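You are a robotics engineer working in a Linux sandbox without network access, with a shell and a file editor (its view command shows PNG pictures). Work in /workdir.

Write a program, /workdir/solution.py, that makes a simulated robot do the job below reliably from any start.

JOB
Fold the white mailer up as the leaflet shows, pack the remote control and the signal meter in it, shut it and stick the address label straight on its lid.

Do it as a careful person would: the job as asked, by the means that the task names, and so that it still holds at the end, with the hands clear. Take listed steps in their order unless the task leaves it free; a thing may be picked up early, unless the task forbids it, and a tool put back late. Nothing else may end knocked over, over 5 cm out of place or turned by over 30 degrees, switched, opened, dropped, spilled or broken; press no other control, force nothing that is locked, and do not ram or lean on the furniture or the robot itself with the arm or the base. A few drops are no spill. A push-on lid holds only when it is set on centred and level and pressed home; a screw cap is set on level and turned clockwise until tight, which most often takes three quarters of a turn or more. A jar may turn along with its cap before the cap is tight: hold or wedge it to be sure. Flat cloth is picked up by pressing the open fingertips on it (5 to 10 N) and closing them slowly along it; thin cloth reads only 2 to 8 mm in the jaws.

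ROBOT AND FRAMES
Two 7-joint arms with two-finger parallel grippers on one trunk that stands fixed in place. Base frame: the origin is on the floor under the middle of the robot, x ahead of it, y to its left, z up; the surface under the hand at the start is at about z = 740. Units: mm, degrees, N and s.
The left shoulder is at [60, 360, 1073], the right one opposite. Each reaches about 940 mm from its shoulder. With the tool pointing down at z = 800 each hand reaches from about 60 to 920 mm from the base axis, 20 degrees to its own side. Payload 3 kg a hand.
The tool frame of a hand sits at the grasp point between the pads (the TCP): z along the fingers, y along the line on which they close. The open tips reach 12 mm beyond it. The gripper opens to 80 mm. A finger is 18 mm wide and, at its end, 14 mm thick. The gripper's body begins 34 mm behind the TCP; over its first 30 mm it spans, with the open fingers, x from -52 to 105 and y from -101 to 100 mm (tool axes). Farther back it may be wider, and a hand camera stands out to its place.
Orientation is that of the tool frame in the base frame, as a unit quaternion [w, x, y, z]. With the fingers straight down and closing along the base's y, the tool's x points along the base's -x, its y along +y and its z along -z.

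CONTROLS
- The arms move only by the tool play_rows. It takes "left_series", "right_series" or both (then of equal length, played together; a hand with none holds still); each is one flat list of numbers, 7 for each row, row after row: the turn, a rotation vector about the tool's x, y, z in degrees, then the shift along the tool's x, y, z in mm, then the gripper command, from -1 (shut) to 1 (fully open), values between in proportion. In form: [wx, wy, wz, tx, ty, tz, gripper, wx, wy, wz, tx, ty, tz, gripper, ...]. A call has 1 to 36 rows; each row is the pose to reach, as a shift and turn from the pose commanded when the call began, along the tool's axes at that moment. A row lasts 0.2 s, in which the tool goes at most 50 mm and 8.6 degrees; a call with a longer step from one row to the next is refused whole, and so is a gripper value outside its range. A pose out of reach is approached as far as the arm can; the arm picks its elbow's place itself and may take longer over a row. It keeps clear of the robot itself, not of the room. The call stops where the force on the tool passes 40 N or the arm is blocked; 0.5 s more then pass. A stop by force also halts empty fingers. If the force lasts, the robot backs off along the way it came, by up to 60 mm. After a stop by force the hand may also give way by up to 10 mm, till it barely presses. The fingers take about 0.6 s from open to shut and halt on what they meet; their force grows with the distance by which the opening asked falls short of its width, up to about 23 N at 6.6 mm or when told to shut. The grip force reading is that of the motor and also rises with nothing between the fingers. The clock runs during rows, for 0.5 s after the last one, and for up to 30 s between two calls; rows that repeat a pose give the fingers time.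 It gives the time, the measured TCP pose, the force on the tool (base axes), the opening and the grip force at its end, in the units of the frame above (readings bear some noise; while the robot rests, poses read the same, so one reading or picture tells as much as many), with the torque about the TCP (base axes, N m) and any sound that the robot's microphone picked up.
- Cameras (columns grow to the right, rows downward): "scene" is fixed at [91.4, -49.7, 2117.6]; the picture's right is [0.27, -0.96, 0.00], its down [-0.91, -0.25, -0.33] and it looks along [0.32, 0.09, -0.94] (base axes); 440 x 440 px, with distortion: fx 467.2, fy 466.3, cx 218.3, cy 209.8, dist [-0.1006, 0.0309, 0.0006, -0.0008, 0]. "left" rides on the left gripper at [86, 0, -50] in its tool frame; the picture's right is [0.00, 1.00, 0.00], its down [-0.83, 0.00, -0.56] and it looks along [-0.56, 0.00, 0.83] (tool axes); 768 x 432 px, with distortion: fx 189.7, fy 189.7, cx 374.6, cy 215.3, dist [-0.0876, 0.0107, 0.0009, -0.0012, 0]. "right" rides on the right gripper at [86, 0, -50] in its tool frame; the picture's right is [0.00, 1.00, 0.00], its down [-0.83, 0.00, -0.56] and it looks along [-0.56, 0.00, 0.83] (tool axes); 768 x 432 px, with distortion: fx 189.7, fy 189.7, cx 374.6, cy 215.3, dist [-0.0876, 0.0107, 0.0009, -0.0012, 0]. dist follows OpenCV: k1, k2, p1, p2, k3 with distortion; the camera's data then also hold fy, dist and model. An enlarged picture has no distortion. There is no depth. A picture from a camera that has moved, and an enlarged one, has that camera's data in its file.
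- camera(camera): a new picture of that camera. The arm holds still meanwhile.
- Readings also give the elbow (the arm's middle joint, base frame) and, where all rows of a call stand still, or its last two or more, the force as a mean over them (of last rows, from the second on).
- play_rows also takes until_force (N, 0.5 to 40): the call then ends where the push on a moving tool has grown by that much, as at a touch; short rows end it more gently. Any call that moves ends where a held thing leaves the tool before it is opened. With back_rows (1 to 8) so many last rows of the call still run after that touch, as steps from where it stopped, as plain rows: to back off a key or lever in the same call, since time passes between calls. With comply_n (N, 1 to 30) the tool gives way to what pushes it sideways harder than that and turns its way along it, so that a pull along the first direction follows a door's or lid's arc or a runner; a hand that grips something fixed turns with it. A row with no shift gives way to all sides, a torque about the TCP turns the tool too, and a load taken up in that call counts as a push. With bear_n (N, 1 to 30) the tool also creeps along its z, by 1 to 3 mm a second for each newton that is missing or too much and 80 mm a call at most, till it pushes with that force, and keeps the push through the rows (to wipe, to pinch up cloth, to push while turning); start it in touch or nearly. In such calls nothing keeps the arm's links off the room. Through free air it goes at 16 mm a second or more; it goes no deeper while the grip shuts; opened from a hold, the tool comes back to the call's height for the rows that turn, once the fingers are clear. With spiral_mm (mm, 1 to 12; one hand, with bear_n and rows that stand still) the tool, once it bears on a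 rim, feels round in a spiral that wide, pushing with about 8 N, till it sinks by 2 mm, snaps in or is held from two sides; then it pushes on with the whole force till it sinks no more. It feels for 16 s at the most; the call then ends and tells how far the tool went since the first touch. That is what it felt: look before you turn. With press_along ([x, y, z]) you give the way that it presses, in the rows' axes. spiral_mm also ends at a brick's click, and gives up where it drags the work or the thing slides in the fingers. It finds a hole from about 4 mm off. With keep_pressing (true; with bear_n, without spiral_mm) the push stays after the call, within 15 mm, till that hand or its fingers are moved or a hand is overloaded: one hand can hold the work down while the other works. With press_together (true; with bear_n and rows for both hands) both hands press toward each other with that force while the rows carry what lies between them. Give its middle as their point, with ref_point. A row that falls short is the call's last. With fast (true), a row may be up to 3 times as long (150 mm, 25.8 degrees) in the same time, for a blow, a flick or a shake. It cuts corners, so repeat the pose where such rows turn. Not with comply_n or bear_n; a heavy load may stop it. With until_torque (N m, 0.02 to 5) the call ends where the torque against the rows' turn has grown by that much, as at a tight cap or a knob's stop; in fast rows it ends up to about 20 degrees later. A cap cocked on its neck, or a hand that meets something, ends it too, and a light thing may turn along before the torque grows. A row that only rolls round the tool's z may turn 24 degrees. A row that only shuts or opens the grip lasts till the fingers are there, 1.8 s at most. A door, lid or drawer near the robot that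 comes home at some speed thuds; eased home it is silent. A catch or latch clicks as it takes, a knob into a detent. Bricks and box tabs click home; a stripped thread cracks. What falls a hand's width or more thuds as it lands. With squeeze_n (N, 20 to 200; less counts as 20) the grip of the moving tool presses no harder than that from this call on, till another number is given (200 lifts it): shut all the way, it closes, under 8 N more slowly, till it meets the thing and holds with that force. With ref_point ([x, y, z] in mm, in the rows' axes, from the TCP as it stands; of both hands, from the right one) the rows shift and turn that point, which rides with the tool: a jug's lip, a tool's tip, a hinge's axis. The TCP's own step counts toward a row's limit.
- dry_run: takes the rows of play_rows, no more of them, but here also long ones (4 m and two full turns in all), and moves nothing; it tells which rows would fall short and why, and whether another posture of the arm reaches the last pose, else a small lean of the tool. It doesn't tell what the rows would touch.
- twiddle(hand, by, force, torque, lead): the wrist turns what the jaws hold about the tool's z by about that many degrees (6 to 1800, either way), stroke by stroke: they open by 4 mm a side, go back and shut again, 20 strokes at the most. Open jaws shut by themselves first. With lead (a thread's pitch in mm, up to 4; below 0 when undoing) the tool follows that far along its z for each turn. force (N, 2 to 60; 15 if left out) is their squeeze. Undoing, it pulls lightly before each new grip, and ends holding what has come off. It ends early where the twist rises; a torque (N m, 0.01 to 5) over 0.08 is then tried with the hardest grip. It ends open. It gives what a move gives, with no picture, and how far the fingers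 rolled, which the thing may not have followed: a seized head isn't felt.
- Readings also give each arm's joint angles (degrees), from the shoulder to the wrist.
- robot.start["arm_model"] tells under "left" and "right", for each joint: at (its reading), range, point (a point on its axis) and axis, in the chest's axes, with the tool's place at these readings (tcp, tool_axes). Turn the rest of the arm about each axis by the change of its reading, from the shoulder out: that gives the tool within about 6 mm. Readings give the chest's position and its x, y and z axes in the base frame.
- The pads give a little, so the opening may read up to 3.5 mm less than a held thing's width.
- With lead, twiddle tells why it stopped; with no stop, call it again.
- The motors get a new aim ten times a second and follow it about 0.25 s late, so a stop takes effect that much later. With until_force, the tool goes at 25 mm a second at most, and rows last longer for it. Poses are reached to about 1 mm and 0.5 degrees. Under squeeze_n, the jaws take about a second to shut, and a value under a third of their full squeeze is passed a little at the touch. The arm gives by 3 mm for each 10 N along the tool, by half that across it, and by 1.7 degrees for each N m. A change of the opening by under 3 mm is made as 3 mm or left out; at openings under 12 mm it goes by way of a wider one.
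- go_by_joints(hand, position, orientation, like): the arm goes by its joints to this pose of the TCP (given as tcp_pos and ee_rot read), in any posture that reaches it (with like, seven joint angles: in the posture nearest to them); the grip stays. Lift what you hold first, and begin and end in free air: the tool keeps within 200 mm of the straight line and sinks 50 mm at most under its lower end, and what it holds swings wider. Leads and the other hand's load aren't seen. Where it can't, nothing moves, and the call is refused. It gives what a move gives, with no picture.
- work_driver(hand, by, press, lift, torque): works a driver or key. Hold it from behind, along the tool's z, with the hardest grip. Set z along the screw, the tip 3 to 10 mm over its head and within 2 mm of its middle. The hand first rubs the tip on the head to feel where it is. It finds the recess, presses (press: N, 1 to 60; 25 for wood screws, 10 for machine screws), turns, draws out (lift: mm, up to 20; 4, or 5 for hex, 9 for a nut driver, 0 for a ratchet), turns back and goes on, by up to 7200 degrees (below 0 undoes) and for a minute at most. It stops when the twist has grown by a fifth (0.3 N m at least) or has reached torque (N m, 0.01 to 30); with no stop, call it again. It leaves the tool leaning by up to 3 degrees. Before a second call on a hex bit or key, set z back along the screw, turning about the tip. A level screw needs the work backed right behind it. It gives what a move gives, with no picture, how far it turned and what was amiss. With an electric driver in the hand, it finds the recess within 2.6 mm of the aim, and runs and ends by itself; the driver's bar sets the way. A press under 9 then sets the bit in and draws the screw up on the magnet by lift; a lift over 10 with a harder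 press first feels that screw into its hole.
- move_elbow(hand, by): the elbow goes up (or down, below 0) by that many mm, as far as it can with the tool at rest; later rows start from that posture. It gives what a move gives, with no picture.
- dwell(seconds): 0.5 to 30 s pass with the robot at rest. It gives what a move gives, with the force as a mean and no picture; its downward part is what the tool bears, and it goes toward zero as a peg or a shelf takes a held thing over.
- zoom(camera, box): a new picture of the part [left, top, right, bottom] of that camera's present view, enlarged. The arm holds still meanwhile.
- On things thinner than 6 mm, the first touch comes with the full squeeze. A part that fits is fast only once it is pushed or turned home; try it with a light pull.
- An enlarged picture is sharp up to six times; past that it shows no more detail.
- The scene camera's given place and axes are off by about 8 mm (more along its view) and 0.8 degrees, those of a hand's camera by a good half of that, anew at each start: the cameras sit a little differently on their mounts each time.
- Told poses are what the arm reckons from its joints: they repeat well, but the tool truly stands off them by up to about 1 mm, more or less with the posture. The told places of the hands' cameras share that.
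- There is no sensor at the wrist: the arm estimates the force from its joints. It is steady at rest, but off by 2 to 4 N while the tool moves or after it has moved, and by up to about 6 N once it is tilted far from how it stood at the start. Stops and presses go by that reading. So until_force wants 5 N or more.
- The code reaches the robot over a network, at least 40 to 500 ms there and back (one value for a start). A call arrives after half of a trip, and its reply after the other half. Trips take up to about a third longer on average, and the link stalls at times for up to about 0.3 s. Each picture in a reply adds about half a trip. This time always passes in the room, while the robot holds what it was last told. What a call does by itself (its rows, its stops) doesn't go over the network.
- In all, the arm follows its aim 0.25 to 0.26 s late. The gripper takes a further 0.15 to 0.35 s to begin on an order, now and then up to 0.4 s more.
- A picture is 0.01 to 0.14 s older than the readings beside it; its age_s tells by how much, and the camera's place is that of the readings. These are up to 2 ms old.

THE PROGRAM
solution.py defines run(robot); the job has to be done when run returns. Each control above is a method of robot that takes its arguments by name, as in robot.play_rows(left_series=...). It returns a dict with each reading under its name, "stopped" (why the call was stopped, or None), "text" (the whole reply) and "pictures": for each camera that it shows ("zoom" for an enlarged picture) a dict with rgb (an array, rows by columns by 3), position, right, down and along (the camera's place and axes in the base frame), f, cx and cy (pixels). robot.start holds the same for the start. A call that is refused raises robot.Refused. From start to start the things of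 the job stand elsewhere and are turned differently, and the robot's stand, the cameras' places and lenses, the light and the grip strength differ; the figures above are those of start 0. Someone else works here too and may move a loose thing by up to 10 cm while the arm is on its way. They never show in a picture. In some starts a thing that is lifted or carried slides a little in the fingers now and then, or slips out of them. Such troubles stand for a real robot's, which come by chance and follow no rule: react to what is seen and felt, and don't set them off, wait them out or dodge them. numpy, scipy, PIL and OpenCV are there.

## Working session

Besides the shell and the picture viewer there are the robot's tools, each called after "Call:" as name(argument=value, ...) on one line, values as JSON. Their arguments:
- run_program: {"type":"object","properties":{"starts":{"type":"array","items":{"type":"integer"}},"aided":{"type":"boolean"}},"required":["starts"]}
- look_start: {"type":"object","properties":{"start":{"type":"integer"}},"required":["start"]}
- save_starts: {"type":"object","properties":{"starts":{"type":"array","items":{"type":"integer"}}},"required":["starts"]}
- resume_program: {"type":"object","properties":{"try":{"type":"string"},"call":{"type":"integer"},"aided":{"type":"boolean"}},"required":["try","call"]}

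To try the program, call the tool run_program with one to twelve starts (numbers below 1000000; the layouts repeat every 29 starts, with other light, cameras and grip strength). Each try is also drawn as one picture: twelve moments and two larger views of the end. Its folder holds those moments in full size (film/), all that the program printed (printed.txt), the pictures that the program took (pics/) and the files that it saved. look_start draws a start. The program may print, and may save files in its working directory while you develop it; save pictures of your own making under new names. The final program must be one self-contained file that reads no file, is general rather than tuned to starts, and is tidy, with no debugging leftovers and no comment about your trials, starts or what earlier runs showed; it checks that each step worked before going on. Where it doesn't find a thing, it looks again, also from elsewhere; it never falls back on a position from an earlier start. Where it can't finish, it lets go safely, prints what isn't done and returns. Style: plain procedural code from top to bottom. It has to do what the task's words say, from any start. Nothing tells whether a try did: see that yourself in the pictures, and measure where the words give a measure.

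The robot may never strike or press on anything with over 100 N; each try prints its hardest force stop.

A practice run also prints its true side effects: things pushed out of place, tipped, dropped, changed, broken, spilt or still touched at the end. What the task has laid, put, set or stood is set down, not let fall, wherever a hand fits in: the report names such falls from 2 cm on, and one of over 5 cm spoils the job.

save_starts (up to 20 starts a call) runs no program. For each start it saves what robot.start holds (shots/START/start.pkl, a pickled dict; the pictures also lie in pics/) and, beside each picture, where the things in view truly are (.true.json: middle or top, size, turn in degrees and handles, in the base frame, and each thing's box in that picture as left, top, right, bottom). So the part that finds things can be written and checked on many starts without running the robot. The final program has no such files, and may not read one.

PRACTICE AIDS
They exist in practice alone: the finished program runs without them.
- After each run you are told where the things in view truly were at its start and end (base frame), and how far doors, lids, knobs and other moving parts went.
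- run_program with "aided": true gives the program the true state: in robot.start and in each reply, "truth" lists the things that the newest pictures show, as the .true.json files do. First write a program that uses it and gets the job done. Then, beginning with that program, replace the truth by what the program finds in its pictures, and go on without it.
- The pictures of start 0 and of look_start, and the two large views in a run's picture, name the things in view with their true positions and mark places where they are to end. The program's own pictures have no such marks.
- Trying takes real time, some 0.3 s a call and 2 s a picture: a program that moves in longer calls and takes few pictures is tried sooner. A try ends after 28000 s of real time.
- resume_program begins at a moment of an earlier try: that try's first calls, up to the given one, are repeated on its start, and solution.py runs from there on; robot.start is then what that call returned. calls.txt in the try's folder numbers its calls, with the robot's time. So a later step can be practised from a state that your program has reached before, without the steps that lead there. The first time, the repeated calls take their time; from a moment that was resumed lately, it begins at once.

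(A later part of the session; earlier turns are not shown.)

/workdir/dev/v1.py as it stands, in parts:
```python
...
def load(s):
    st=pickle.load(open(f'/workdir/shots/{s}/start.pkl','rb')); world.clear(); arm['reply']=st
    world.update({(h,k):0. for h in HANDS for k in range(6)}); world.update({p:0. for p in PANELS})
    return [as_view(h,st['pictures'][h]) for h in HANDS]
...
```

Call:
run_program(starts=[6,1,13,15,20,28], aided=true)

```text
start 6: the program ran to its end; ended at 879 s after 429 calls; force stops 1, the hardest at 74 N; side effects: none; picture: runs/087_start6/film.png
truly, at the start (base frame, mm): white mailer middle [563.0, 106.0, 741.0], turned 57.0 degrees; remote control middle [354.0, 369.0, 748.0], turned 37.0 degrees; white mailer inside top [560.0, 108.0, 743.0], turned 57.0 degrees; signal meter middle [561.0, 431.0, 748.0], turned -84.0 degrees; address label middle [608.0, -239.0, 815.0], turned -93.0 degrees; white mailer right lid wing middle [486.0, 282.0, 741.0], turned to 0.0 degrees (shut 90.0, open 0.0); white mailer left inner wall middle [460.0, -54.0, 741.0], turned to 0.0 degrees (shut 90.0, open 0.0); white mailer left wall top middle [477.0, -27.0, 741.0], turned to 0.0 degrees (shut 90.0, open 0.0); white mailer left outer wall middle [495.0, 0.0, 741.0], turned to 0.0 degrees (shut 90.0, open 0.0); white mailer left back ear middle [434.0, 52.0, 741.0], turned to 0.0 degrees (shut 90.0, open 0.0); white mailer right back ear middle [559.0, 245.0, 741.0], turned to 0.0 degrees (shut 90.0, open 0.0); white mailer left lid wing middle [371.0, 104.0, 741.0], turned to 0.0 degrees (shut 90.0, open 0.0); white mailer left front ear middle [568.0, -34.0, 741.0], turned to -0.0 degrees (shut 90.0, open 0.0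); white mailer tuck flap middle [365.0, 234.0, 741.0], turned to -0.0 degrees (shut 90.0, open 0.0); white mailer lid middle [429.0, 193.0, 741.0], turned to -0.0 degrees (shut 90.0, open 0.0); white mailer right inner wall middle [667.0, 265.0, 741.0], turned to 0.0 degrees (shut 90.0, open 0.0)
truly, at the end (base frame, mm): white mailer middle [441.0, 81.0, 741.0], turned -90.0 degrees; remote control middle [354.0, 369.0, 748.0], turned 37.0 degrees; white mailer inside top [445.0, 81.0, 743.0], turned -90.0 degrees; signal meter middle [561.0, 431.0, 748.0], turned -84.0 degrees; address label middle [608.0, -239.0, 815.0], turned -93.0 degrees; white mailer right lid wing middle [536.0, -3.0, 832.0], turned to 89.9 degrees (shut 90.0, open 0.0); white mailer left lid wing middle [535.0, 166.0, 832.0], turned to 88.9 degrees (shut 90.0, open 0.0); white mailer tuck flap middle [594.0, 81.0, 847.0], turned to 65.0 degrees (shut 90.0, open 0.0); white mailer lid middle [540.0, 81.0, 811.0], turned to -78.5 degrees (shut 90.0, open 0.0); white mailer right wall top middle [441.0, -12.0, 801.0], turned to 80.4 degrees (shut 90.0, open 0.0); white mailer left inner wall middle [440.0, 218.0, 787.0], turned to 68.6 degrees (shut 90.0, open 0.0); white mailer right back ear middle [470.0, -12.0, 769.0], turned to 89.5 degrees (shut 90.0, open 0.0); white mailer right inner wall middle [441.0, -8.0, 773.0], turned to 98.8 degrees (shut 90.0, open 0.0); white mailer right outer wall middle [441.0, -15.0, 771.0], turned to 89.6 degrees (shut 90.0, open 0.0); white mailer left back ear middle [469.0, 174.0, 769.0], turned to 88.1 degrees (shut 90.0, open 0.0); white mailer back wall middle [492.0, 81.0, 771.0], turned to 90.8 degrees (shut 90.0, open 0.0)
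truly, parts that move: white mailer right lid wing turns from 90 (shut) to 0 (open) degrees: 0 at the start, 0 to 152.9 on the way, 89.9 at the end; white mailer left inner wall turns from 90 (shut) to 0 (open) degrees: 0 at the start, 0 to 128.5 on the way, 68.6 at the end; white mailer left wall top turns from 90 (shut) to 0 (open) degrees: 0 at the start, -0.4 to 71.5 on the way, 63.4 at the end; white mailer left outer wall turns from 90 (shut) to 0 (open) degrees: 0 at the start, -3.9 to 90.4 on the way, 8 at the end; white mailer left back ear turns from 90 (shut) to 0 (open) degrees: 0 at the start, -19.6 to 147.9 on the way, 88.1 at the end; white mailer right back ear turns from 90 (shut) to 0 (open) degrees: 0 at the start, -19.6 to 148.3 on the way, 89.5 at the end; white mailer left lid wing turns from 90 (shut) to 0 (open) degrees: 0 at the start, 0 to 150.6 on the way, 88.9 at the end; white mailer left front ear turns from 90 (shut) to 0 (open) degrees: -0 at the start, -33.6 to 144.6 on the way, 86.1 at the end
Trouble: a move was stopped: stopped in row 9 (left hand): the force on the tool passed its limit at 74 N (the readings are from after the stop); the commanded pose is now the measured one
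Trouble: the side wall did not roll over the ears
Trouble: the side wall did not roll over the ears
Trouble: the side wall did not roll over the ears
Trouble: rolling a side wall failed
Not done: folding the mailer, packing it, shutting it, labelling it
step 8 calls 429 t 879.0

start 1: the program ran to its end; ended at 1018 s after 527 calls; force stops 0; side effects: none; picture: runs/087_start1/film.png
truly, at the start (base frame, mm): white mailer middle [376.0, -50.0, 741.0], turned -88.0 degrees; remote control middle [443.0, 286.0, 748.0], turned -112.0 degrees; white mailer inside top [380.0, -50.0, 743.0], turned -88.0 degrees; signal meter middle [667.0, 296.0, 748.0], turned -174.0 degrees; address label middle [560.0, -399.0, 815.0], turned -82.0 degrees; label feeder middle [601.0, -393.0, 777.0], turned -82.0 degrees; white mailer right lid wing middle [540.0, -151.0, 741.0], turned to 0.0 degrees (shut 90.0, open 0.0); white mailer right back ear middle [459.0, -162.0, 741.0], turned to 0.0 degrees (shut 90.0, open 0.0); leaflet middle [790.0, -65.0, 873.0], turned -85.0 degrees; white mailer right inner wall middle [381.0, -240.0, 741.0], turned to -0.0 degrees (shut 90.0, open 0.0); white mailer right wall top middle [380.0, -208.0, 741.0], turned to -0.0 degrees (shut 90.0, open 0.0); white mailer left lid wing middle [534.0, 61.0, 741.0], turned to 0.0 degrees (shut 90.0, open 0.0); white mailer right outer wall middle [380.0, -175.0, 741.0], turned to -0.0 degrees (shut 90.0, open 0.0); white mailer tuck flap middle [612.0, -43.0, 741.0], turned to -0.0 degrees (shut 90.0, open 0.0); white mailer lid middle [537.0, -45.0, 741.0], turned to -0.0 degrees (shut 90.0, open 0.0); white mailer left back ear middle [453.0, 67.0, 741.0], turned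 to 0.0 degrees (shut 90.0, open 0.0)
truly, at the end (base frame, mm): signal meter middle [445.0, 8.0, 767.0], turned 0.0 degrees; address label middle [467.0, 2.0, 800.0], turned 0.0 degrees; white mailer lid middle [445.0, 5.0, 798.0], turned to 91.5 degrees (shut 90.0, open 0.0); white mailer back wall middle [445.0, 56.0, 771.0], turned to 91.1 degrees (shut 90.0, open 0.0); white mailer front wall middle [445.0, -47.0, 771.0], turned to 89.3 degrees (shut 90.0, open 0.0); white mailer right wall top middle [538.0, 5.0, 801.0], turned to 87.2 degrees (shut 90.0, open 0.0); white mailer tuck flap middle [445.0, -44.0, 770.0], turned to 88.1 degrees (shut 90.0, open 0.0); white mailer right front ear middle [538.0, -25.0, 770.0], turned to 89.4 degrees (shut 90.0, open 0.0); white mailer right lid wing middle [530.0, 6.0, 777.0], turned to 89.5 degrees (shut 90.0, open 0.0); white mailer right inner wall middle [534.0, 5.0, 772.0], turned to 92.0 degrees (shut 90.0, open 0.0); white mailer left wall top middle [353.0, 5.0, 801.0], turned to 88.7 degrees (shut 90.0, open 0.0); white mailer right outer wall middle [542.0, 5.0, 771.0], turned to 89.5 degrees (shut 90.0, open 0.0); white mailer left front ear middle [353.0, -25.0, 770.0], turned to 89.4 degrees (shut 90.0, open 0.0); white mailer left lid wing middle [361.0, 6.0, 777.0], turned to 90.0 degrees (shut 90.0, open 0.0); white mailer left inner wall middle [357.0, 5.0, 772.0], turned to 90.6 degrees (shut 90.0, open 0.0); white mailer left outer wall middle [349.0, 5.0, 771.0], turned to 89.5 degrees (shut 90.0, open 0.0)
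truly, parts that move: white mailer right lid wing turns from 90 (shut) to 0 (open) degrees: 0 at the start, 0 to 151.8 on the way, 89.5 at the end; white mailer right back ear turns from 90 (shut) to 0 (open) degrees: 0 at the start, -54 to 147.8 on the way, 89.5 at the end; white mailer right inner wall turns from 90 (shut) to 0 (open) degrees: -0 at the start, -0 to 111.5 on the way, 92 at the end; white mailer right wall top turns from 90 (shut) to 0 (open) degrees: -0 at the start, -0.5 to 88.6 on the way, 87.2 at the end; white mailer left lid wing turns from 90 (shut) to 0 (open) degrees: 0 at the start, 0 to 152.6 on the way, 90 at the end; white mailer right outer wall turns from 90 (shut) to 0 (open) degrees: -0 at the start, -0.1 to 90.4 on the way, 89.5 at the end; white mailer tuck flap turns from 90 (shut) to 0 (open) degrees: -0 at the start, -0 to 113.2 on the way, 88.1 at the end; white mailer lid turns from 90 (shut) to 0 (open) degrees: -0 at the start, -140 to 91.5 on the way, 91.5 at the end
The mailer is folded, packed, shut and labelled.
step 14 calls 527 t 1017.0

start 13: the program ran to its end; ended at 693 s after 341 calls; force stops 0; side effects: none; picture: runs/087_start13/film.png
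truly, at the start (base frame, mm): white mailer middle [557.0, 57.0, 741.0], turned 117.0 degrees; remote control middle [345.0, 275.0, 748.0], turned -38.0 degrees; white mailer inside top [553.0, 56.0, 743.0], turned 117.0 degrees; signal meter middle [477.0, 367.0, 748.0], turned 39.0 degrees; address label middle [378.0, -200.0, 815.0], turned -105.0 degrees; white mailer right inner wall middle [471.0, 227.0, 741.0], turned to -0.0 degrees (shut 90.0, open 0.0); white mailer right wall top middle [485.0, 199.0, 741.0], turned to -0.0 degrees (shut 90.0, open 0.0); white mailer right front ear middle [576.0, 196.0, 741.0], turned to -0.0 degrees (shut 90.0, open 0.0); white mailer right outer wall middle [500.0, 169.0, 741.0], turned to -0.0 degrees (shut 90.0, open 0.0); label feeder middle [417.0, -210.0, 777.0], turned -105.0 degrees; white mailer lid middle [413.0, -15.0, 741.0], turned to -0.0 degrees (shut 90.0, open 0.0); white mailer tuck flap middle [346.0, -49.0, 741.0], turned to -0.0 degrees (shut 90.0, open 0.0); white mailer left lid wing middle [461.0, -110.0, 741.0], turned to 0.0 degrees (shut 90.0, open 0.0); white mailer back wall middle [484.0, 21.0, 741.0], turned to -0.0 degrees (shut 90.0, open 0.0); white mailer left back ear middle [538.0, -81.0, 741.0], turned to 0.0 degrees (shut 90.0, open 0.0); white mailer right back ear middle [434.0, 124.0, 741.0], turned to 0.0 degrees (shut 90.0, open 0.0)
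truly, at the end (base frame, mm): white mailer middle [445.0, 166.0, 741.0], turned -91.0 degrees; remote control middle [363.0, 441.0, 748.0], turned 7.0 degrees; white mailer inside top [449.0, 166.0, 743.0], turned -91.0 degrees; signal meter middle [541.0, 441.0, 748.0], turned 39.0 degrees; address label middle [378.0, -200.0, 815.0], turned -105.0 degrees; white mailer right lid wing middle [583.0, 79.0, 806.0], turned to 90.0 degrees (shut 90.0, open 0.0); white mailer left lid wing middle [585.0, 248.0, 806.0], turned to 89.7 degrees (shut 90.0, open 0.0); white mailer left back ear middle [515.0, 280.0, 764.0], turned to 0.2 degrees (shut 90.0, open 0.0); white mailer right back ear middle [512.0, 50.0, 764.0], turned to 0.1 degrees (shut 90.0, open 0.0); white mailer lid middle [582.0, 164.0, 785.0], turned to -55.9 degrees (shut 90.0, open 0.0); white mailer tuck flap middle [645.0, 163.0, 804.0], turned to 64.9 degrees (shut 90.0, open 0.0); white mailer back wall middle [515.0, 165.0, 765.0], turned to 52.2 degrees (shut 90.0, open 0.0); white mailer left outer wall middle [447.0, 292.0, 742.0], turned to 0.3 degrees (shut 90.0, open 0.0); white mailer left wall top middle [447.0, 324.0, 742.0], turned to 0.0 degrees (shut 90.0, open 0.0); white mailer right outer wall middle [443.0, 41.0, 742.0], turned to 0.1 degrees (shut 90.0, open 0.0); white mailer right wall top middle [442.0, 8.0, 742.0], turned to -0.0 degrees (shut 90.0, open 0.0)
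truly, parts that move: white mailer right inner wall turns from 90 (shut) to 0 (open) degrees: -0 at the start, -0 to -0 on the way, 0 at the end; white mailer right wall top turns from 90 (shut) to 0 (open) degrees: -0 at the start, -0 to -0 on the way, -0 at the end; white mailer right front ear turns from 90 (shut) to 0 (open) degrees: -0 at the start, -29.9 to -0 on the way, -13.3 at the end; white mailer right outer wall turns from 90 (shut) to 0 (open) degrees: -0 at the start, -0 to 0.1 on the way, 0.1 at the end; white mailer lid turns from 90 (shut) to 0 (open) degrees: -0 at the start, -90.7 to -0 on the way, -55.9 at the end; white mailer tuck flap turns from 90 (shut) to 0 (open) degrees: -0 at the start, -0 to 111.2 on the way, 64.9 at the end; white mailer left lid wing turns from 90 (shut) to 0 (open) degrees: 0 at the start, 0 to 151.1 on the way, 89.7 at the end; white mailer back wall turns from 90 (shut) to 0 (open) degrees: -0 at the start, -0 to 100.1 on the way, 52.2 at the end
Trouble: raising the back wall failed
Not done: folding the mailer, packing it, shutting it, labelling it
step 4 calls 341 t 691.9

start 15: the program ran to its end; ended at 1276 s after 607 calls; force stops 0; side effects: none; picture: runs/087_start15/film.png
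truly, at the start (base frame, mm): white mailer middle [451.0, 2.0, 741.0], turned 169.0 degrees; remote control middle [366.0, 236.0, 748.0], turned 131.0 degrees; white mailer inside top [451.0, -2.0, 743.0], turned 169.0 degrees; signal meter middle [552.0, 160.0, 748.0], turned -10.0 degrees; address label middle [441.0, -396.0, 815.0], turned -114.0 degrees; white mailer front wall middle [466.0, 81.0, 741.0], turned to 0.0 degrees (shut 90.0, open 0.0); white mailer left front ear middle [579.0, 59.0, 741.0], turned to -0.0 degrees (shut 90.0, open 0.0); white mailer left lid wing middle [526.0, -175.0, 741.0], turned to 0.0 degrees (shut 90.0, open 0.0); white mailer tuck flap middle [408.0, -230.0, 741.0], turned to -0.0 degrees (shut 90.0, open 0.0); white mailer lid middle [422.0, -156.0, 741.0], turned to -0.0 degrees (shut 90.0, open 0.0); white mailer right front ear middle [353.0, 101.0, 741.0], turned to -0.0 degrees (shut 90.0, open 0.0); white mailer left back ear middle [550.0, -97.0, 741.0], turned to 0.0 degrees (shut 90.0, open 0.0); white mailer back wall middle [436.0, -78.0, 741.0], turned to -0.0 degrees (shut 90.0, open 0.0); label feeder middle [479.0, -413.0, 777.0], turned -114.0 degrees; white mailer right lid wing middle [318.0, -136.0, 741.0], turned to 0.0 degrees (shut 90.0, open 0.0); white mailer left outer wall middle [575.0, -21.0, 741.0], turned to -0.0 degrees (shut 90.0, open 0.0)
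truly, at the end (base frame, mm): signal meter middle [446.0, 50.0, 767.0], turned -180.0 degrees; address label middle [423.0, 57.0, 800.0], turned -180.0 degrees; white mailer lid middle [444.0, 53.0, 798.0], turned to 91.5 degrees (shut 90.0, open 0.0); white mailer back wall middle [444.0, 2.0, 771.0], turned to 91.1 degrees (shut 90.0, open 0.0); white mailer left wall top middle [537.0, 53.0, 800.0], turned to 91.0 degrees (shut 90.0, open 0.0); white mailer front wall middle [444.0, 105.0, 771.0], turned to 89.3 degrees (shut 90.0, open 0.0); white mailer tuck flap middle [444.0, 102.0, 770.0], turned to 88.0 degrees (shut 90.0, open 0.0); white mailer left lid wing middle [528.0, 52.0, 777.0], turned to 90.7 degrees (shut 90.0, open 0.0); white mailer left inner wall middle [533.0, 53.0, 772.0], turned to 88.3 degrees (shut 90.0, open 0.0); white mailer left outer wall middle [540.0, 53.0, 771.0], turned to 89.5 degrees (shut 90.0, open 0.0); white mailer right wall top middle [351.0, 54.0, 801.0], turned to 85.4 degrees (shut 90.0, open 0.0); white mailer right lid wing middle [359.0, 52.0, 777.0], turned to 89.2 degrees (shut 90.0, open 0.0); white mailer right inner wall middle [355.0, 54.0, 772.0], turned to 93.8 degrees (shut 90.0, open 0.0); white mailer right outer wall middle [348.0, 54.0, 771.0], turned to 89.5 degrees (shut 90.0, open 0.0); leaflet middle [811.0, 26.0, 873.0], turned -87.0 degrees; label feeder middle [478.0, -413.0, 777.0], turned -114.0 degrees
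truly, parts that move: white mailer front wall turns from 90 (shut) to 0 (open) degrees: 0 at the start, 0 to 150.5 on the way, 89.3 at the end; white mailer left front ear turns from 90 (shut) to 0 (open) degrees: -0 at the start, -35.6 to 144.2 on the way, 89.4 at the end; white mailer left lid wing turns from 90 (shut) to 0 (open) degrees: 0 at the start, 0 to 152.8 on the way, 90.7 at the end; white mailer tuck flap turns from 90 (shut) to 0 (open) degrees: -0 at the start, -0 to 115.9 on the way, 88 at the end; white mailer lid turns from 90 (shut) to 0 (open) degrees: -0 at the start, -140 to 91.5 on the way, 91.5 at the end; white mailer right front ear turns from 90 (shut) to 0 (open) degrees: -0 at the start, -35.6 to 144.5 on the way, 89.4 at the end; white mailer left back ear turns from 90 (shut) to 0 (open) degrees: 0 at the start, -52.8 to 147.9 on the way, 89.5 at the end; white mailer back wall turns from 90 (shut) to 0 (open) degrees: -0 at the start, -0 to 153.2 on the way, 91.1 at the end
Trouble: a finger came down on something by the meter
The mailer is folded, packed, shut and labelled.
step 14 calls 607 t 1273.8

start 20: the program ran to its end; ended at 386 s after 205 calls; force stops 0; side effects: none; picture: runs/087_start20/film.png
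truly, at the start (base frame, mm): white mailer middle [468.0, 93.0, 741.0], turned 58.0 degrees; remote control middle [536.0, 320.0, 748.0], turned -159.0 degrees; white mailer inside top [464.0, 95.0, 743.0], turned 58.0 degrees; signal meter middle [608.0, 451.0, 748.0], turned 25.0 degrees; address label middle [558.0, -246.0, 815.0], turned -54.0 degrees; white mailer left front ear middle [473.0, -46.0, 741.0], turned to -0.0 degrees (shut 90.0, open 0.0); white mailer left outer wall middle [400.0, -13.0, 741.0], turned to -0.0 degrees (shut 90.0, open 0.0); white mailer left wall top middle [383.0, -40.0, 741.0], turned to -0.0 degrees (shut 90.0, open 0.0); white mailer left inner wall middle [366.0, -67.0, 741.0], turned to -0.0 degrees (shut 90.0, open 0.0); label feeder middle [591.0, -222.0, 777.0], turned -54.0 degrees; white mailer front wall middle [536.0, 50.0, 741.0], turned to 0.0 degrees (shut 90.0, open 0.0); white mailer left back ear middle [339.0, 39.0, 741.0], turned to 0.0 degrees (shut 90.0, open 0.0); white mailer right lid wing middle [389.0, 269.0, 741.0], turned to 0.0 degrees (shut 90.0, open 0.0); white mailer right back ear middle [462.0, 233.0, 741.0], turned to 0.0 degrees (shut 90.0, open 0.0); white mailer back wall middle [399.0, 137.0, 741.0], turned to -0.0 degrees (shut 90.0, open 0.0); white mailer right inner wall middle [570.0, 254.0, 741.0], turned to -0.0 degrees (shut 90.0, open 0.0)
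truly, at the end (base frame, mm): white mailer middle [326.0, 98.0, 742.0], turned -90.0 degrees; remote control middle [423.0, 422.0, 748.0], turned -159.0 degrees; white mailer inside top [330.0, 98.0, 743.0], turned -90.0 degrees; signal meter middle [608.0, 451.0, 748.0], turned 25.0 degrees; address label middle [558.0, -246.0, 815.0], turned -54.0 degrees; white mailer right lid wing middle [486.0, -8.0, 742.0], turned to 0.1 degrees (shut 90.0, open 0.0); white mailer left lid wing middle [486.0, 204.0, 742.0], turned to 0.1 degrees (shut 90.0, open 0.0); white mailer right back ear middle [405.0, -17.0, 742.0], turned to 0.1 degrees (shut 90.0, open 0.0); white mailer left back ear middle [405.0, 213.0, 742.0], turned to 0.0 degrees (shut 90.0, open 0.0); white mailer left outer wall middle [326.0, 224.0, 742.0], turned to 0.0 degrees (shut 90.0, open 0.0); white mailer right outer wall middle [325.0, -27.0, 742.0], turned to 0.0 degrees (shut 90.0, open 0.0); white mailer right wall top middle [325.0, -60.0, 742.0], turned to 0.0 degrees (shut 90.0, open 0.0); white mailer left wall top middle [326.0, 256.0, 742.0], turned to -0.0 degrees (shut 90.0, open 0.0); white mailer lid middle [486.0, 98.0, 742.0], turned to -0.0 degrees (shut 90.0, open 0.0); white mailer back wall middle [407.0, 98.0, 742.0], turned to -0.0 degrees (shut 90.0, open 0.0); white mailer right inner wall middle [325.0, -92.0, 742.0], turned to -0.0 degrees (shut 90.0, open 0.0)
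truly, parts that move: white mailer left front ear turns from 90 (shut) to 0 (open) degrees: -0 at the start, -30.8 to -0 on the way, -13.3 at the end; white mailer left outer wall turns from 90 (shut) to 0 (open) degrees: -0 at the start, -0 to -0 on the way, 0 at the end; white mailer left wall top turns from 90 (shut) to 0 (open) degrees: -0 at the start, -0 to -0 on the way, -0 at the end; white mailer left inner wall turns from 90 (shut) to 0 (open) degrees: -0 at the start, -0 to -0 on the way, 0 at the end; white mailer front wall turns from 90 (shut) to 0 (open) degrees: 0 at the start, 0 to 149.4 on the way, 88.1 at the end; white mailer left back ear turns from 90 (shut) to 0 (open) degrees: 0 at the start, 0 to 0 on the way, 0 at the end; white mailer right lid wing turns from 90 (shut) to 0 (open) degrees: 0 at the start, 0 to 0.1 on the way, 0.1 at the end; white mailer right back ear turns from 90 (shut) to 0 (open) degrees: 0 at the start, 0 to 0.1 on the way, 0.1 at the end
Trouble: a finger came down on something
Trouble: a finger came down on something
Trouble: a finger came down on something
Trouble: a finger came down on something
Trouble: creasing the tuck flap failed
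Not done: folding the mailer, packing it, shutting it, labelling it
step 2 calls 205 t 385.5

start 28: the program ran to its end; ended at 970 s after 496 calls; force stops 1, the hardest at 40 N; side effects: none; picture: runs/087_start28/film.png
truly, at the start (base frame, mm): white mailer middle [527.0, 98.0, 741.0], turned 108.0 degrees; remote control middle [541.0, 389.0, 748.0], turned -55.0 degrees; white mailer inside top [524.0, 97.0, 743.0], turned 108.0 degrees; signal meter middle [719.0, 380.0, 748.0], turned 51.0 degrees; address label middle [716.0, -306.0, 815.0], turned -106.0 degrees; white mailer left inner wall middle [587.0, -83.0, 741.0], turned to -0.0 degrees (shut 90.0, open 0.0); white mailer left wall top middle [577.0, -52.0, 741.0], turned to -0.0 degrees (shut 90.0, open 0.0); white mailer left outer wall middle [567.0, -21.0, 741.0], turned to -0.0 degrees (shut 90.0, open 0.0); white mailer left front ear middle [639.0, 14.0, 741.0], turned to -0.0 degrees (shut 90.0, open 0.0); white mailer right inner wall middle [468.0, 279.0, 741.0], turned to 0.0 degrees (shut 90.0, open 0.0); white mailer left back ear middle [488.0, -36.0, 741.0], turned to 0.0 degrees (shut 90.0, open 0.0); white mailer right wall top middle [478.0, 248.0, 741.0], turned to -0.0 degrees (shut 90.0, open 0.0); label feeder middle [756.0, -317.0, 777.0], turned -106.0 degrees; white mailer right outer wall middle [488.0, 217.0, 741.0], turned to -0.0 degrees (shut 90.0, open 0.0); white mailer right front ear middle [567.0, 232.0, 741.0], turned to -0.0 degrees (shut 90.0, open 0.0); leaflet middle [892.0, 1.0, 873.0], turned -96.0 degrees
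truly, at the end (base frame, mm): white mailer inside top [464.0, 18.0, 743.0], turned -1.0 degrees; signal meter middle [465.0, 18.0, 767.0], turned -179.0 degrees; address label middle [487.0, 11.0, 800.0], turned -1.0 degrees; white mailer lid middle [464.0, 15.0, 798.0], turned to 91.5 degrees (shut 90.0, open 0.0); white mailer back wall middle [465.0, 65.0, 771.0], turned to 91.1 degrees (shut 90.0, open 0.0); white mailer front wall middle [464.0, -37.0, 771.0], turned to 89.3 degrees (shut 90.0, open 0.0); white mailer right wall top middle [557.0, 13.0, 801.0], turned to 88.2 degrees (shut 90.0, open 0.0); white mailer tuck flap middle [464.0, -34.0, 770.0], turned to 88.1 degrees (shut 90.0, open 0.0); white mailer right lid wing middle [549.0, 14.0, 777.0], turned to 89.9 degrees (shut 90.0, open 0.0); white mailer right inner wall middle [553.0, 13.0, 772.0], turned to 91.1 degrees (shut 90.0, open 0.0); white mailer left wall top middle [372.0, 16.0, 801.0], turned to 90.1 degrees (shut 90.0, open 0.0); white mailer right outer wall middle [560.0, 13.0, 771.0], turned to 89.5 degrees (shut 90.0, open 0.0); white mailer left front ear middle [371.0, -13.0, 770.0], turned to 89.4 degrees (shut 90.0, open 0.0); white mailer left lid wing middle [380.0, 17.0, 777.0], turned to 90.2 degrees (shut 90.0, open 0.0); white mailer left inner wall middle [376.0, 16.0, 772.0], turned to 89.2 degrees (shut 90.0, open 0.0); white mailer left outer wall middle [368.0, 16.0, 771.0], turned to 89.5 degrees (shut 90.0, open 0.0)
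truly, parts that move: white mailer left inner wall turns from 90 (shut) to 0 (open) degrees: -0 at the start, -0 to 111.2 on the way, 89.2 at the end; white mailer left wall top turns from 90 (shut) to 0 (open) degrees: -0 at the start, -0.4 to 93 on the way, 90.1 at the end; white mailer left outer wall turns from 90 (shut) to 0 (open) degrees: -0 at the start, -0.1 to 90.4 on the way, 89.5 at the end; white mailer left front ear turns from 90 (shut) to 0 (open) degrees: -0 at the start, -32.1 to 143.3 on the way, 89.4 at the end; white mailer right inner wall turns from 90 (shut) to 0 (open) degrees: 0 at the start, 0 to 114.2 on the way, 91.1 at the end; white mailer left back ear turns from 90 (shut) to 0 (open) degrees: 0 at the start, -46.4 to 147.8 on the way, 89.5 at the end; white mailer right wall top turns from 90 (shut) to 0 (open) degrees: -0 at the start, -0.4 to 89 on the way, 88.2 at the end; white mailer right outer wall turns from 90 (shut) to 0 (open) degrees: -0 at the start, -0.1 to 90.4 on the way, 89.5 at the end
The mailer is folded, packed, shut and labelled.
step 14 calls 496 t 969.8
```

```bash
cd /workdir; grep -h "STOP.*limit\|SHORT\|REFUSED" runs/087_*/log.txt | sed 's/  */ /g' | cut -c1-260 | head -20; echo; dev/L 087_start6 "step 8" "TROUBLE" 170 | grep "roll_side\|seat\|pry" | tail -7; dev/L 087_start20 "step 2" "TROUBLE" 170 | tail -7
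```

```text
[242 487s] play raise_back_wall:1190 | r [85.9 72. 72.3] F[3.9 7.6 7.4] w2.8 SHORT r row 22 (row 22: the arm would meet the other arm; short by 4.0 mm and 0.0 degrees) back=89 lid=-72
[243 488s] play edge_on:189 | r [85.9 71.9 72.3] F[3.3 7.8 7.3] w2.8 SHORT r row 2 (row 2: the arm would meet the other arm; short by 5.0 mm and 0.0 degrees) 
[244 489s] play edge_on:189 | r [85.9 71.8 72.3] F[3.3 7.5 7.4] w2.8 SHORT r row 2 (row 2: the arm would meet the other arm; short by 5.0 mm and 0.0 degrees) 
[245 490s] play edge_on:189 | r [85.9 71.7 72.3] F[3.4 7.4 7.4] w2.8 SHORT r row 2 (row 2: the arm would meet the other arm; short by 5.0 mm and 0.0 degrees) 
[246 492s] play edge_on:189 | r [85.9 71.7 72.3] F[3.5 7.3 7.5] w2.8 SHORT r row 2 (row 2: the arm would meet the other arm; short by 5.0 mm and 0.0 degrees) 
[248 499s] play raise_back_wall:1194 | r [85.8 71.4 72.3] F[3.2 7.1 7.4] w2.8 SHORT r row 1 (row 1: the arm would meet the other arm; short by 12.0 mm and 0.0 degrees) 
[249 501s] play raise_back_wall:1195 | r [82.8 69.7 86.8] F[-0.8 1.6 0.5] w29.8 SHORT r row 4 (row 4: the arm would meet the other arm; short by 15.0 mm and 0.0 degrees) back=46 lid=-44
[270 547s] play raise_back_wall:1190 | r [85.1 67.9 68.1] F[-0.8 5.9 1.8] w2.8 SHORT r row 19 (row 19: the arm would meet the other arm; short by 3.0 mm and 0.0 degrees) back=99 lid=-90
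[271 548s] play edge_on:189 | r [85. 66.8 68.2] F[-0.2 6.1 1.1] w2.8 SHORT r row 2 (row 2: the arm would meet the other arm; short by 4.0 mm and 0.0 degrees) 
[272 549s] play edge_on:189 | r [85. 66.7 68.2] F[-0.1 5.9 1.1] w2.8 SHORT r row 2 (row 2: the arm would meet the other arm; short by 5.0 mm and 0.0 degrees) 
[273 550s] play edge_on:189 | r [85. 66.6 68.1] F[-0.3 5.7 1.2] w2.8 SHORT r row 2 (row 2: the arm would meet the other arm; short by 5.0 mm and 0.0 degrees) 
[274 552s] play edge_on:189 | r [85. 66.5 68.2] F[-0.2 5.5 1.3] w2.8 SHORT r row 2 (row 2: the arm would meet the other arm; short by 5.0 mm and 0.0 degrees) 
[276 559s] play raise_back_wall:1194 | r [84.9 66.3 68.3] F[0.1 5.1 1.6] w2.8 SHORT r row 1 (row 1: the arm would meet the other arm; short by 10.0 mm and 0.0 degrees) 
[277 561s] play raise_back_wall:1195 | r [84.9 71.4 89.9] F[-0.4 0.6 0.7] w29.8 SHORT r row 4 (row 4: the arm would meet the other arm; short by 15.0 mm and 0.0 degrees) back=52 lid=-56
[298 607s] play raise_back_wall:1190 | r [85.1 70.4 68. ] F[0.2 5.2 0.1] w2.8 SHORT r row 17 (row 17: the arm would meet the other arm; short by 3.0 mm and 0.0 degrees) back=97 lid=-87
[299 608s] play edge_on:189 | r [85.1 70.2 68.1] F[-1. 5.8 -0.7] w2.8 SHORT r row 2 (row 2: the arm would meet the other arm; short by 5.0 mm and 0.0 degrees) 
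[300 609s] play edge_on:189 | r [85.1 70.2 68.1] F[-0.9 5.7 -0.6] w2.8 SHORT r row 2 (row 2: the arm would meet the other arm; short by 5.0 mm and 0.0 degrees) 
[301 610s] play edge_on:189 | r [85.1 70.1 68.1] F[0.2 5.2 0.7] w2.8 SHORT r row 2 (row 2: the arm would meet the other arm; short by 5.0 mm and 0.0 degrees) 
[302 611s] play edge_on:189 | r [85.1 70.1 68.1] F[-0.7 5.5 -0.5] w2.8 SHORT r row 2 (row 2: the arm would meet the other arm; short by 5.0 mm and 0.0 degrees) 
[304 619s] play raise_back_wall:1194 | r [85.2 70. 68.3] F[0. 5.2 0.7] w2.8 SHORT r row 1 (row 1: the arm would meet the other arm; short by 11.0 mm and 0.0 degrees) 

[336] pry_up:1117 | l [-208.7 -29.4 44.3] F[-10.5 -0.5 4.4] w0.0 lt=12 li=37
[337] pry_up:1120 | l [-236.1 -29.4 2.1] F[-1.7 -0.5 -1.8] w0.0 lt=0 li=14 box@[-0.2 -1.8 2]-0
[338] roll_side:1249 | l [-178.9 -30.1 81.2] F[-3.4 -0.2 -1.3] w11.8 lo=31 lt=14 li=39
[339] roll_side:1251 | l [-70.8 -29.8 83.9] F[-3.9 -3.5 6] w11.5 lfe=90 lbe=90 lo=90 li=42
[340] roll_side:1256 | l [-63.4 -29.8 69.7] F[-2.5 0.1 -1.3] w11.9 lo=86 lt=63 li=26
[341] roll_side:1257 | l [-92.2 -30 70.5] F[-0.7 1.2 -2.1] w70.2 lbe=88 lo=79 lt=67 li=29
[342] roll_side:1258 | l [-83.7 -11 42.3] F[-1.4 -1.1 -0.7] w34.8 STOP row 9 (left hand): passed its limit at 74 N lo=86 lt=72 li=63
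[135] hold_down:1098 | l [-16.7 90.1 6.6] F[-0.9 1.6 4.4] w79.5 
[136] bear:213 | l [-16.7 90.1 6.2] F[-1.9 -2.2 26.8] w79.5 
[137] bear:213 | l [-16.7 90.1 6.2] F[-1.9 -5.1 27.6] w79.5 
[138] feel_table:201 | r [16.9 281.2 42.8] F[-0.1 1 0.3] w0.0 
[139] feel_table:201 | r [16.5 281.5 11.2] F[-1.1 0.3 0.3] w0.0 
[140] feel_table:202 | r [16.6 281.1 11.1] F[-0.9 -0.1 0.4] w0.0 SHORT r row 3 (row 3: the arm would meet the other arm; short by 3.0 mm and 0.0 degrees) 
[140] TROUBLE a finger came down on something achieve:1711 crease_tuck:1160 pry_up:1112 feel_table:205
```

```bash
cd /workdir && grep -h "STOP.*limit\|SHORT\|REFUSED" runs/087_start{1,15,28}/log.txt | sed 's/  */ /g' | cut -c1-220 | head; dev/L 087_start15 "step 10" "step 11" 170 | grep -v go_b | head -24; python - <<'E'
import pickle
L=pickle.load(open('/workdir/dev/layouts.pkl','rb'))
for k in L if isinstance(L,dict) else range(len(L)):
    w=L[k]
    if k<29 and w['leaflet','x']>790: print(k,*[f"{n}({w[n,'x']:.0f},{w[n,'y']:.0f})" for n in ('leaflet','label','remote','meter')])
E
```

```text
[295 579s] play feel_table:202 | l [-235.8 -30.1 0.6] F[ 0.1 -1. -0.1] w0.0 STOP row 6 (left hand): passed its limit at 40 N 
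[443] #### step 10 packing the meter
[448] == relocate cpu 0.6 meter moved 5.5 [560.5 391.6 -9.6] meter err uv[5.5 0.5] yaw 0.4 (age 0)
[449] pick_up:1316 | l [-369.4 112.8 75.7] F[0.9 -1.3 -0.2] w79.6 
[451] == relocate cpu 0.6 meter moved 6.0 [555.6 393.4 -10.4] meter err uv[0.3 1.4] yaw -0.4 (age 0)
[452] pick_up:1325 | l [-371.7 107.6 32.3] F[1.2 -0.5 0.9] w71.4 meter@[-399.5 154.6 8]81
[453] pick_up:1326 | l [-371.8 108.3 17.3] F[0.8 0.9 1.5] w71.7 STOP row 6 (left hand): changed by as much as was asked; the com 
[453] TROUBLE a finger came down on something by the meter achieve:1711 <lambda>:1746 pack:1388 pick_up:1327
[454] lift_off:218 | l [-372.3 107.2 187.5] F[1.8 0.1 0.5] w71.4 
[459] == look cpu 0.3 [438 24.3 268.6] share 0.80 box err uv[-1.3 2] yaw -0.4 (age 0) front=90 back=90 lid=-77/-77 tuck=68/66 lw=93/91 lfe=90 lbe=90/89 lo=90/90 lt=90/91 
[461] == lies_inside cpu 0.1 False
[466] == relocate cpu 0.6 meter moved 55.4 [604.5 419.3 -10.4] meter err uv[0.6 -0.7] yaw -0.4 (age 0)
[467] pick_up:1316 | l [-398.9 156.8 75.3] F[1.6 -0.8 1.1] w79.6 
[469] == relocate cpu 0.6 meter moved 2.5 [604.6 421.6 -10.3] meter err uv[0.4 1.7] yaw -0.3 (age 0)
[470] pick_up:1325 | l [-400.9 156.5 32] F[0.9 0.5 -0.2] w71.4 
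[471] pick_up:1326 | l [-401.2 156.3 6.1] F[2.6 0.7 -0.4] w71.4 
[472] pick_up:1328 | l [-401.3 156.1 6.1] F[2.6 1.1 -1] w49.3 meter@[-401.7 156 9]81
[473] carry:1336 | l [-401.1 156.6 40.4] F[0.9 0.1 -2.4] w49.3 meter@[-400.7 156.1 43]81
[474] carry:1336 | l [-401.9 156.1 135.2] F[1.3 -0.8 -0.9] w49.3 meter@[-401.7 156 138]81
[475] carry:1336 | l [0.4 0.1 79.7] F[0.6 -0.9 -0.6] w49.3 meter@[0.3 -0 82]0t4
[476] pack:1395 | l [0.1 0.5 31.5] F[2.1 0.2 -0.2] w49.3 meter@[0.3 -0 34]0t4
[477] pack:1399 | l [0.6 -0.4 31.8] F[1.6 1.8 2.2] w57.1 li=88 box@[1.4 -4 1]0 meter@[-0.7 -1 27]0
[478] pack:1400 | l [-0.1 -0 140.7] F[2 -0.1 -0.9] w57.5 remote@[-1.7 -2.1 11]179
[484] == look cpu 0.3 [436.3 24.4 268.8] share 0.82 box err uv[-1.4 2.3] yaw -0.2 (age 0) front=90 back=90 lid=-78/-78 tuck=68/66 lw=93/91 lfe=90 lbe=90/89 lo=90/90 lt=90
[486] == lies_inside cpu 0.1 True
2 leaflet(856,144) label(754,-183) remote(548,489) meter(679,461)
3 leaflet(856,84) label(709,-274) remote(634,424) meter(753,358)
7 leaflet(800,-8) label(501,-385) remote(725,408) meter(492,307)
10 leaflet(876,236) label(661,-220) remote(505,563) meter(683,539)
11 leaflet(856,100) label(700,-87) remote(772,422) meter(564,462)
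16 leaflet(808,4) label(692,-338) remote(578,228) meter(643,380)
17 leaflet(800,-12) label(665,-408) remote(548,282) meter(491,427)
21 leaflet(828,72) label(523,-337) remote(488,390) meter(770,356)
24 leaflet(828,164) label(533,-291) remote(555,496) meter(739,428)
28 leaflet(792,12) label(716,-306) remote(541,389) meter(719,380)
```

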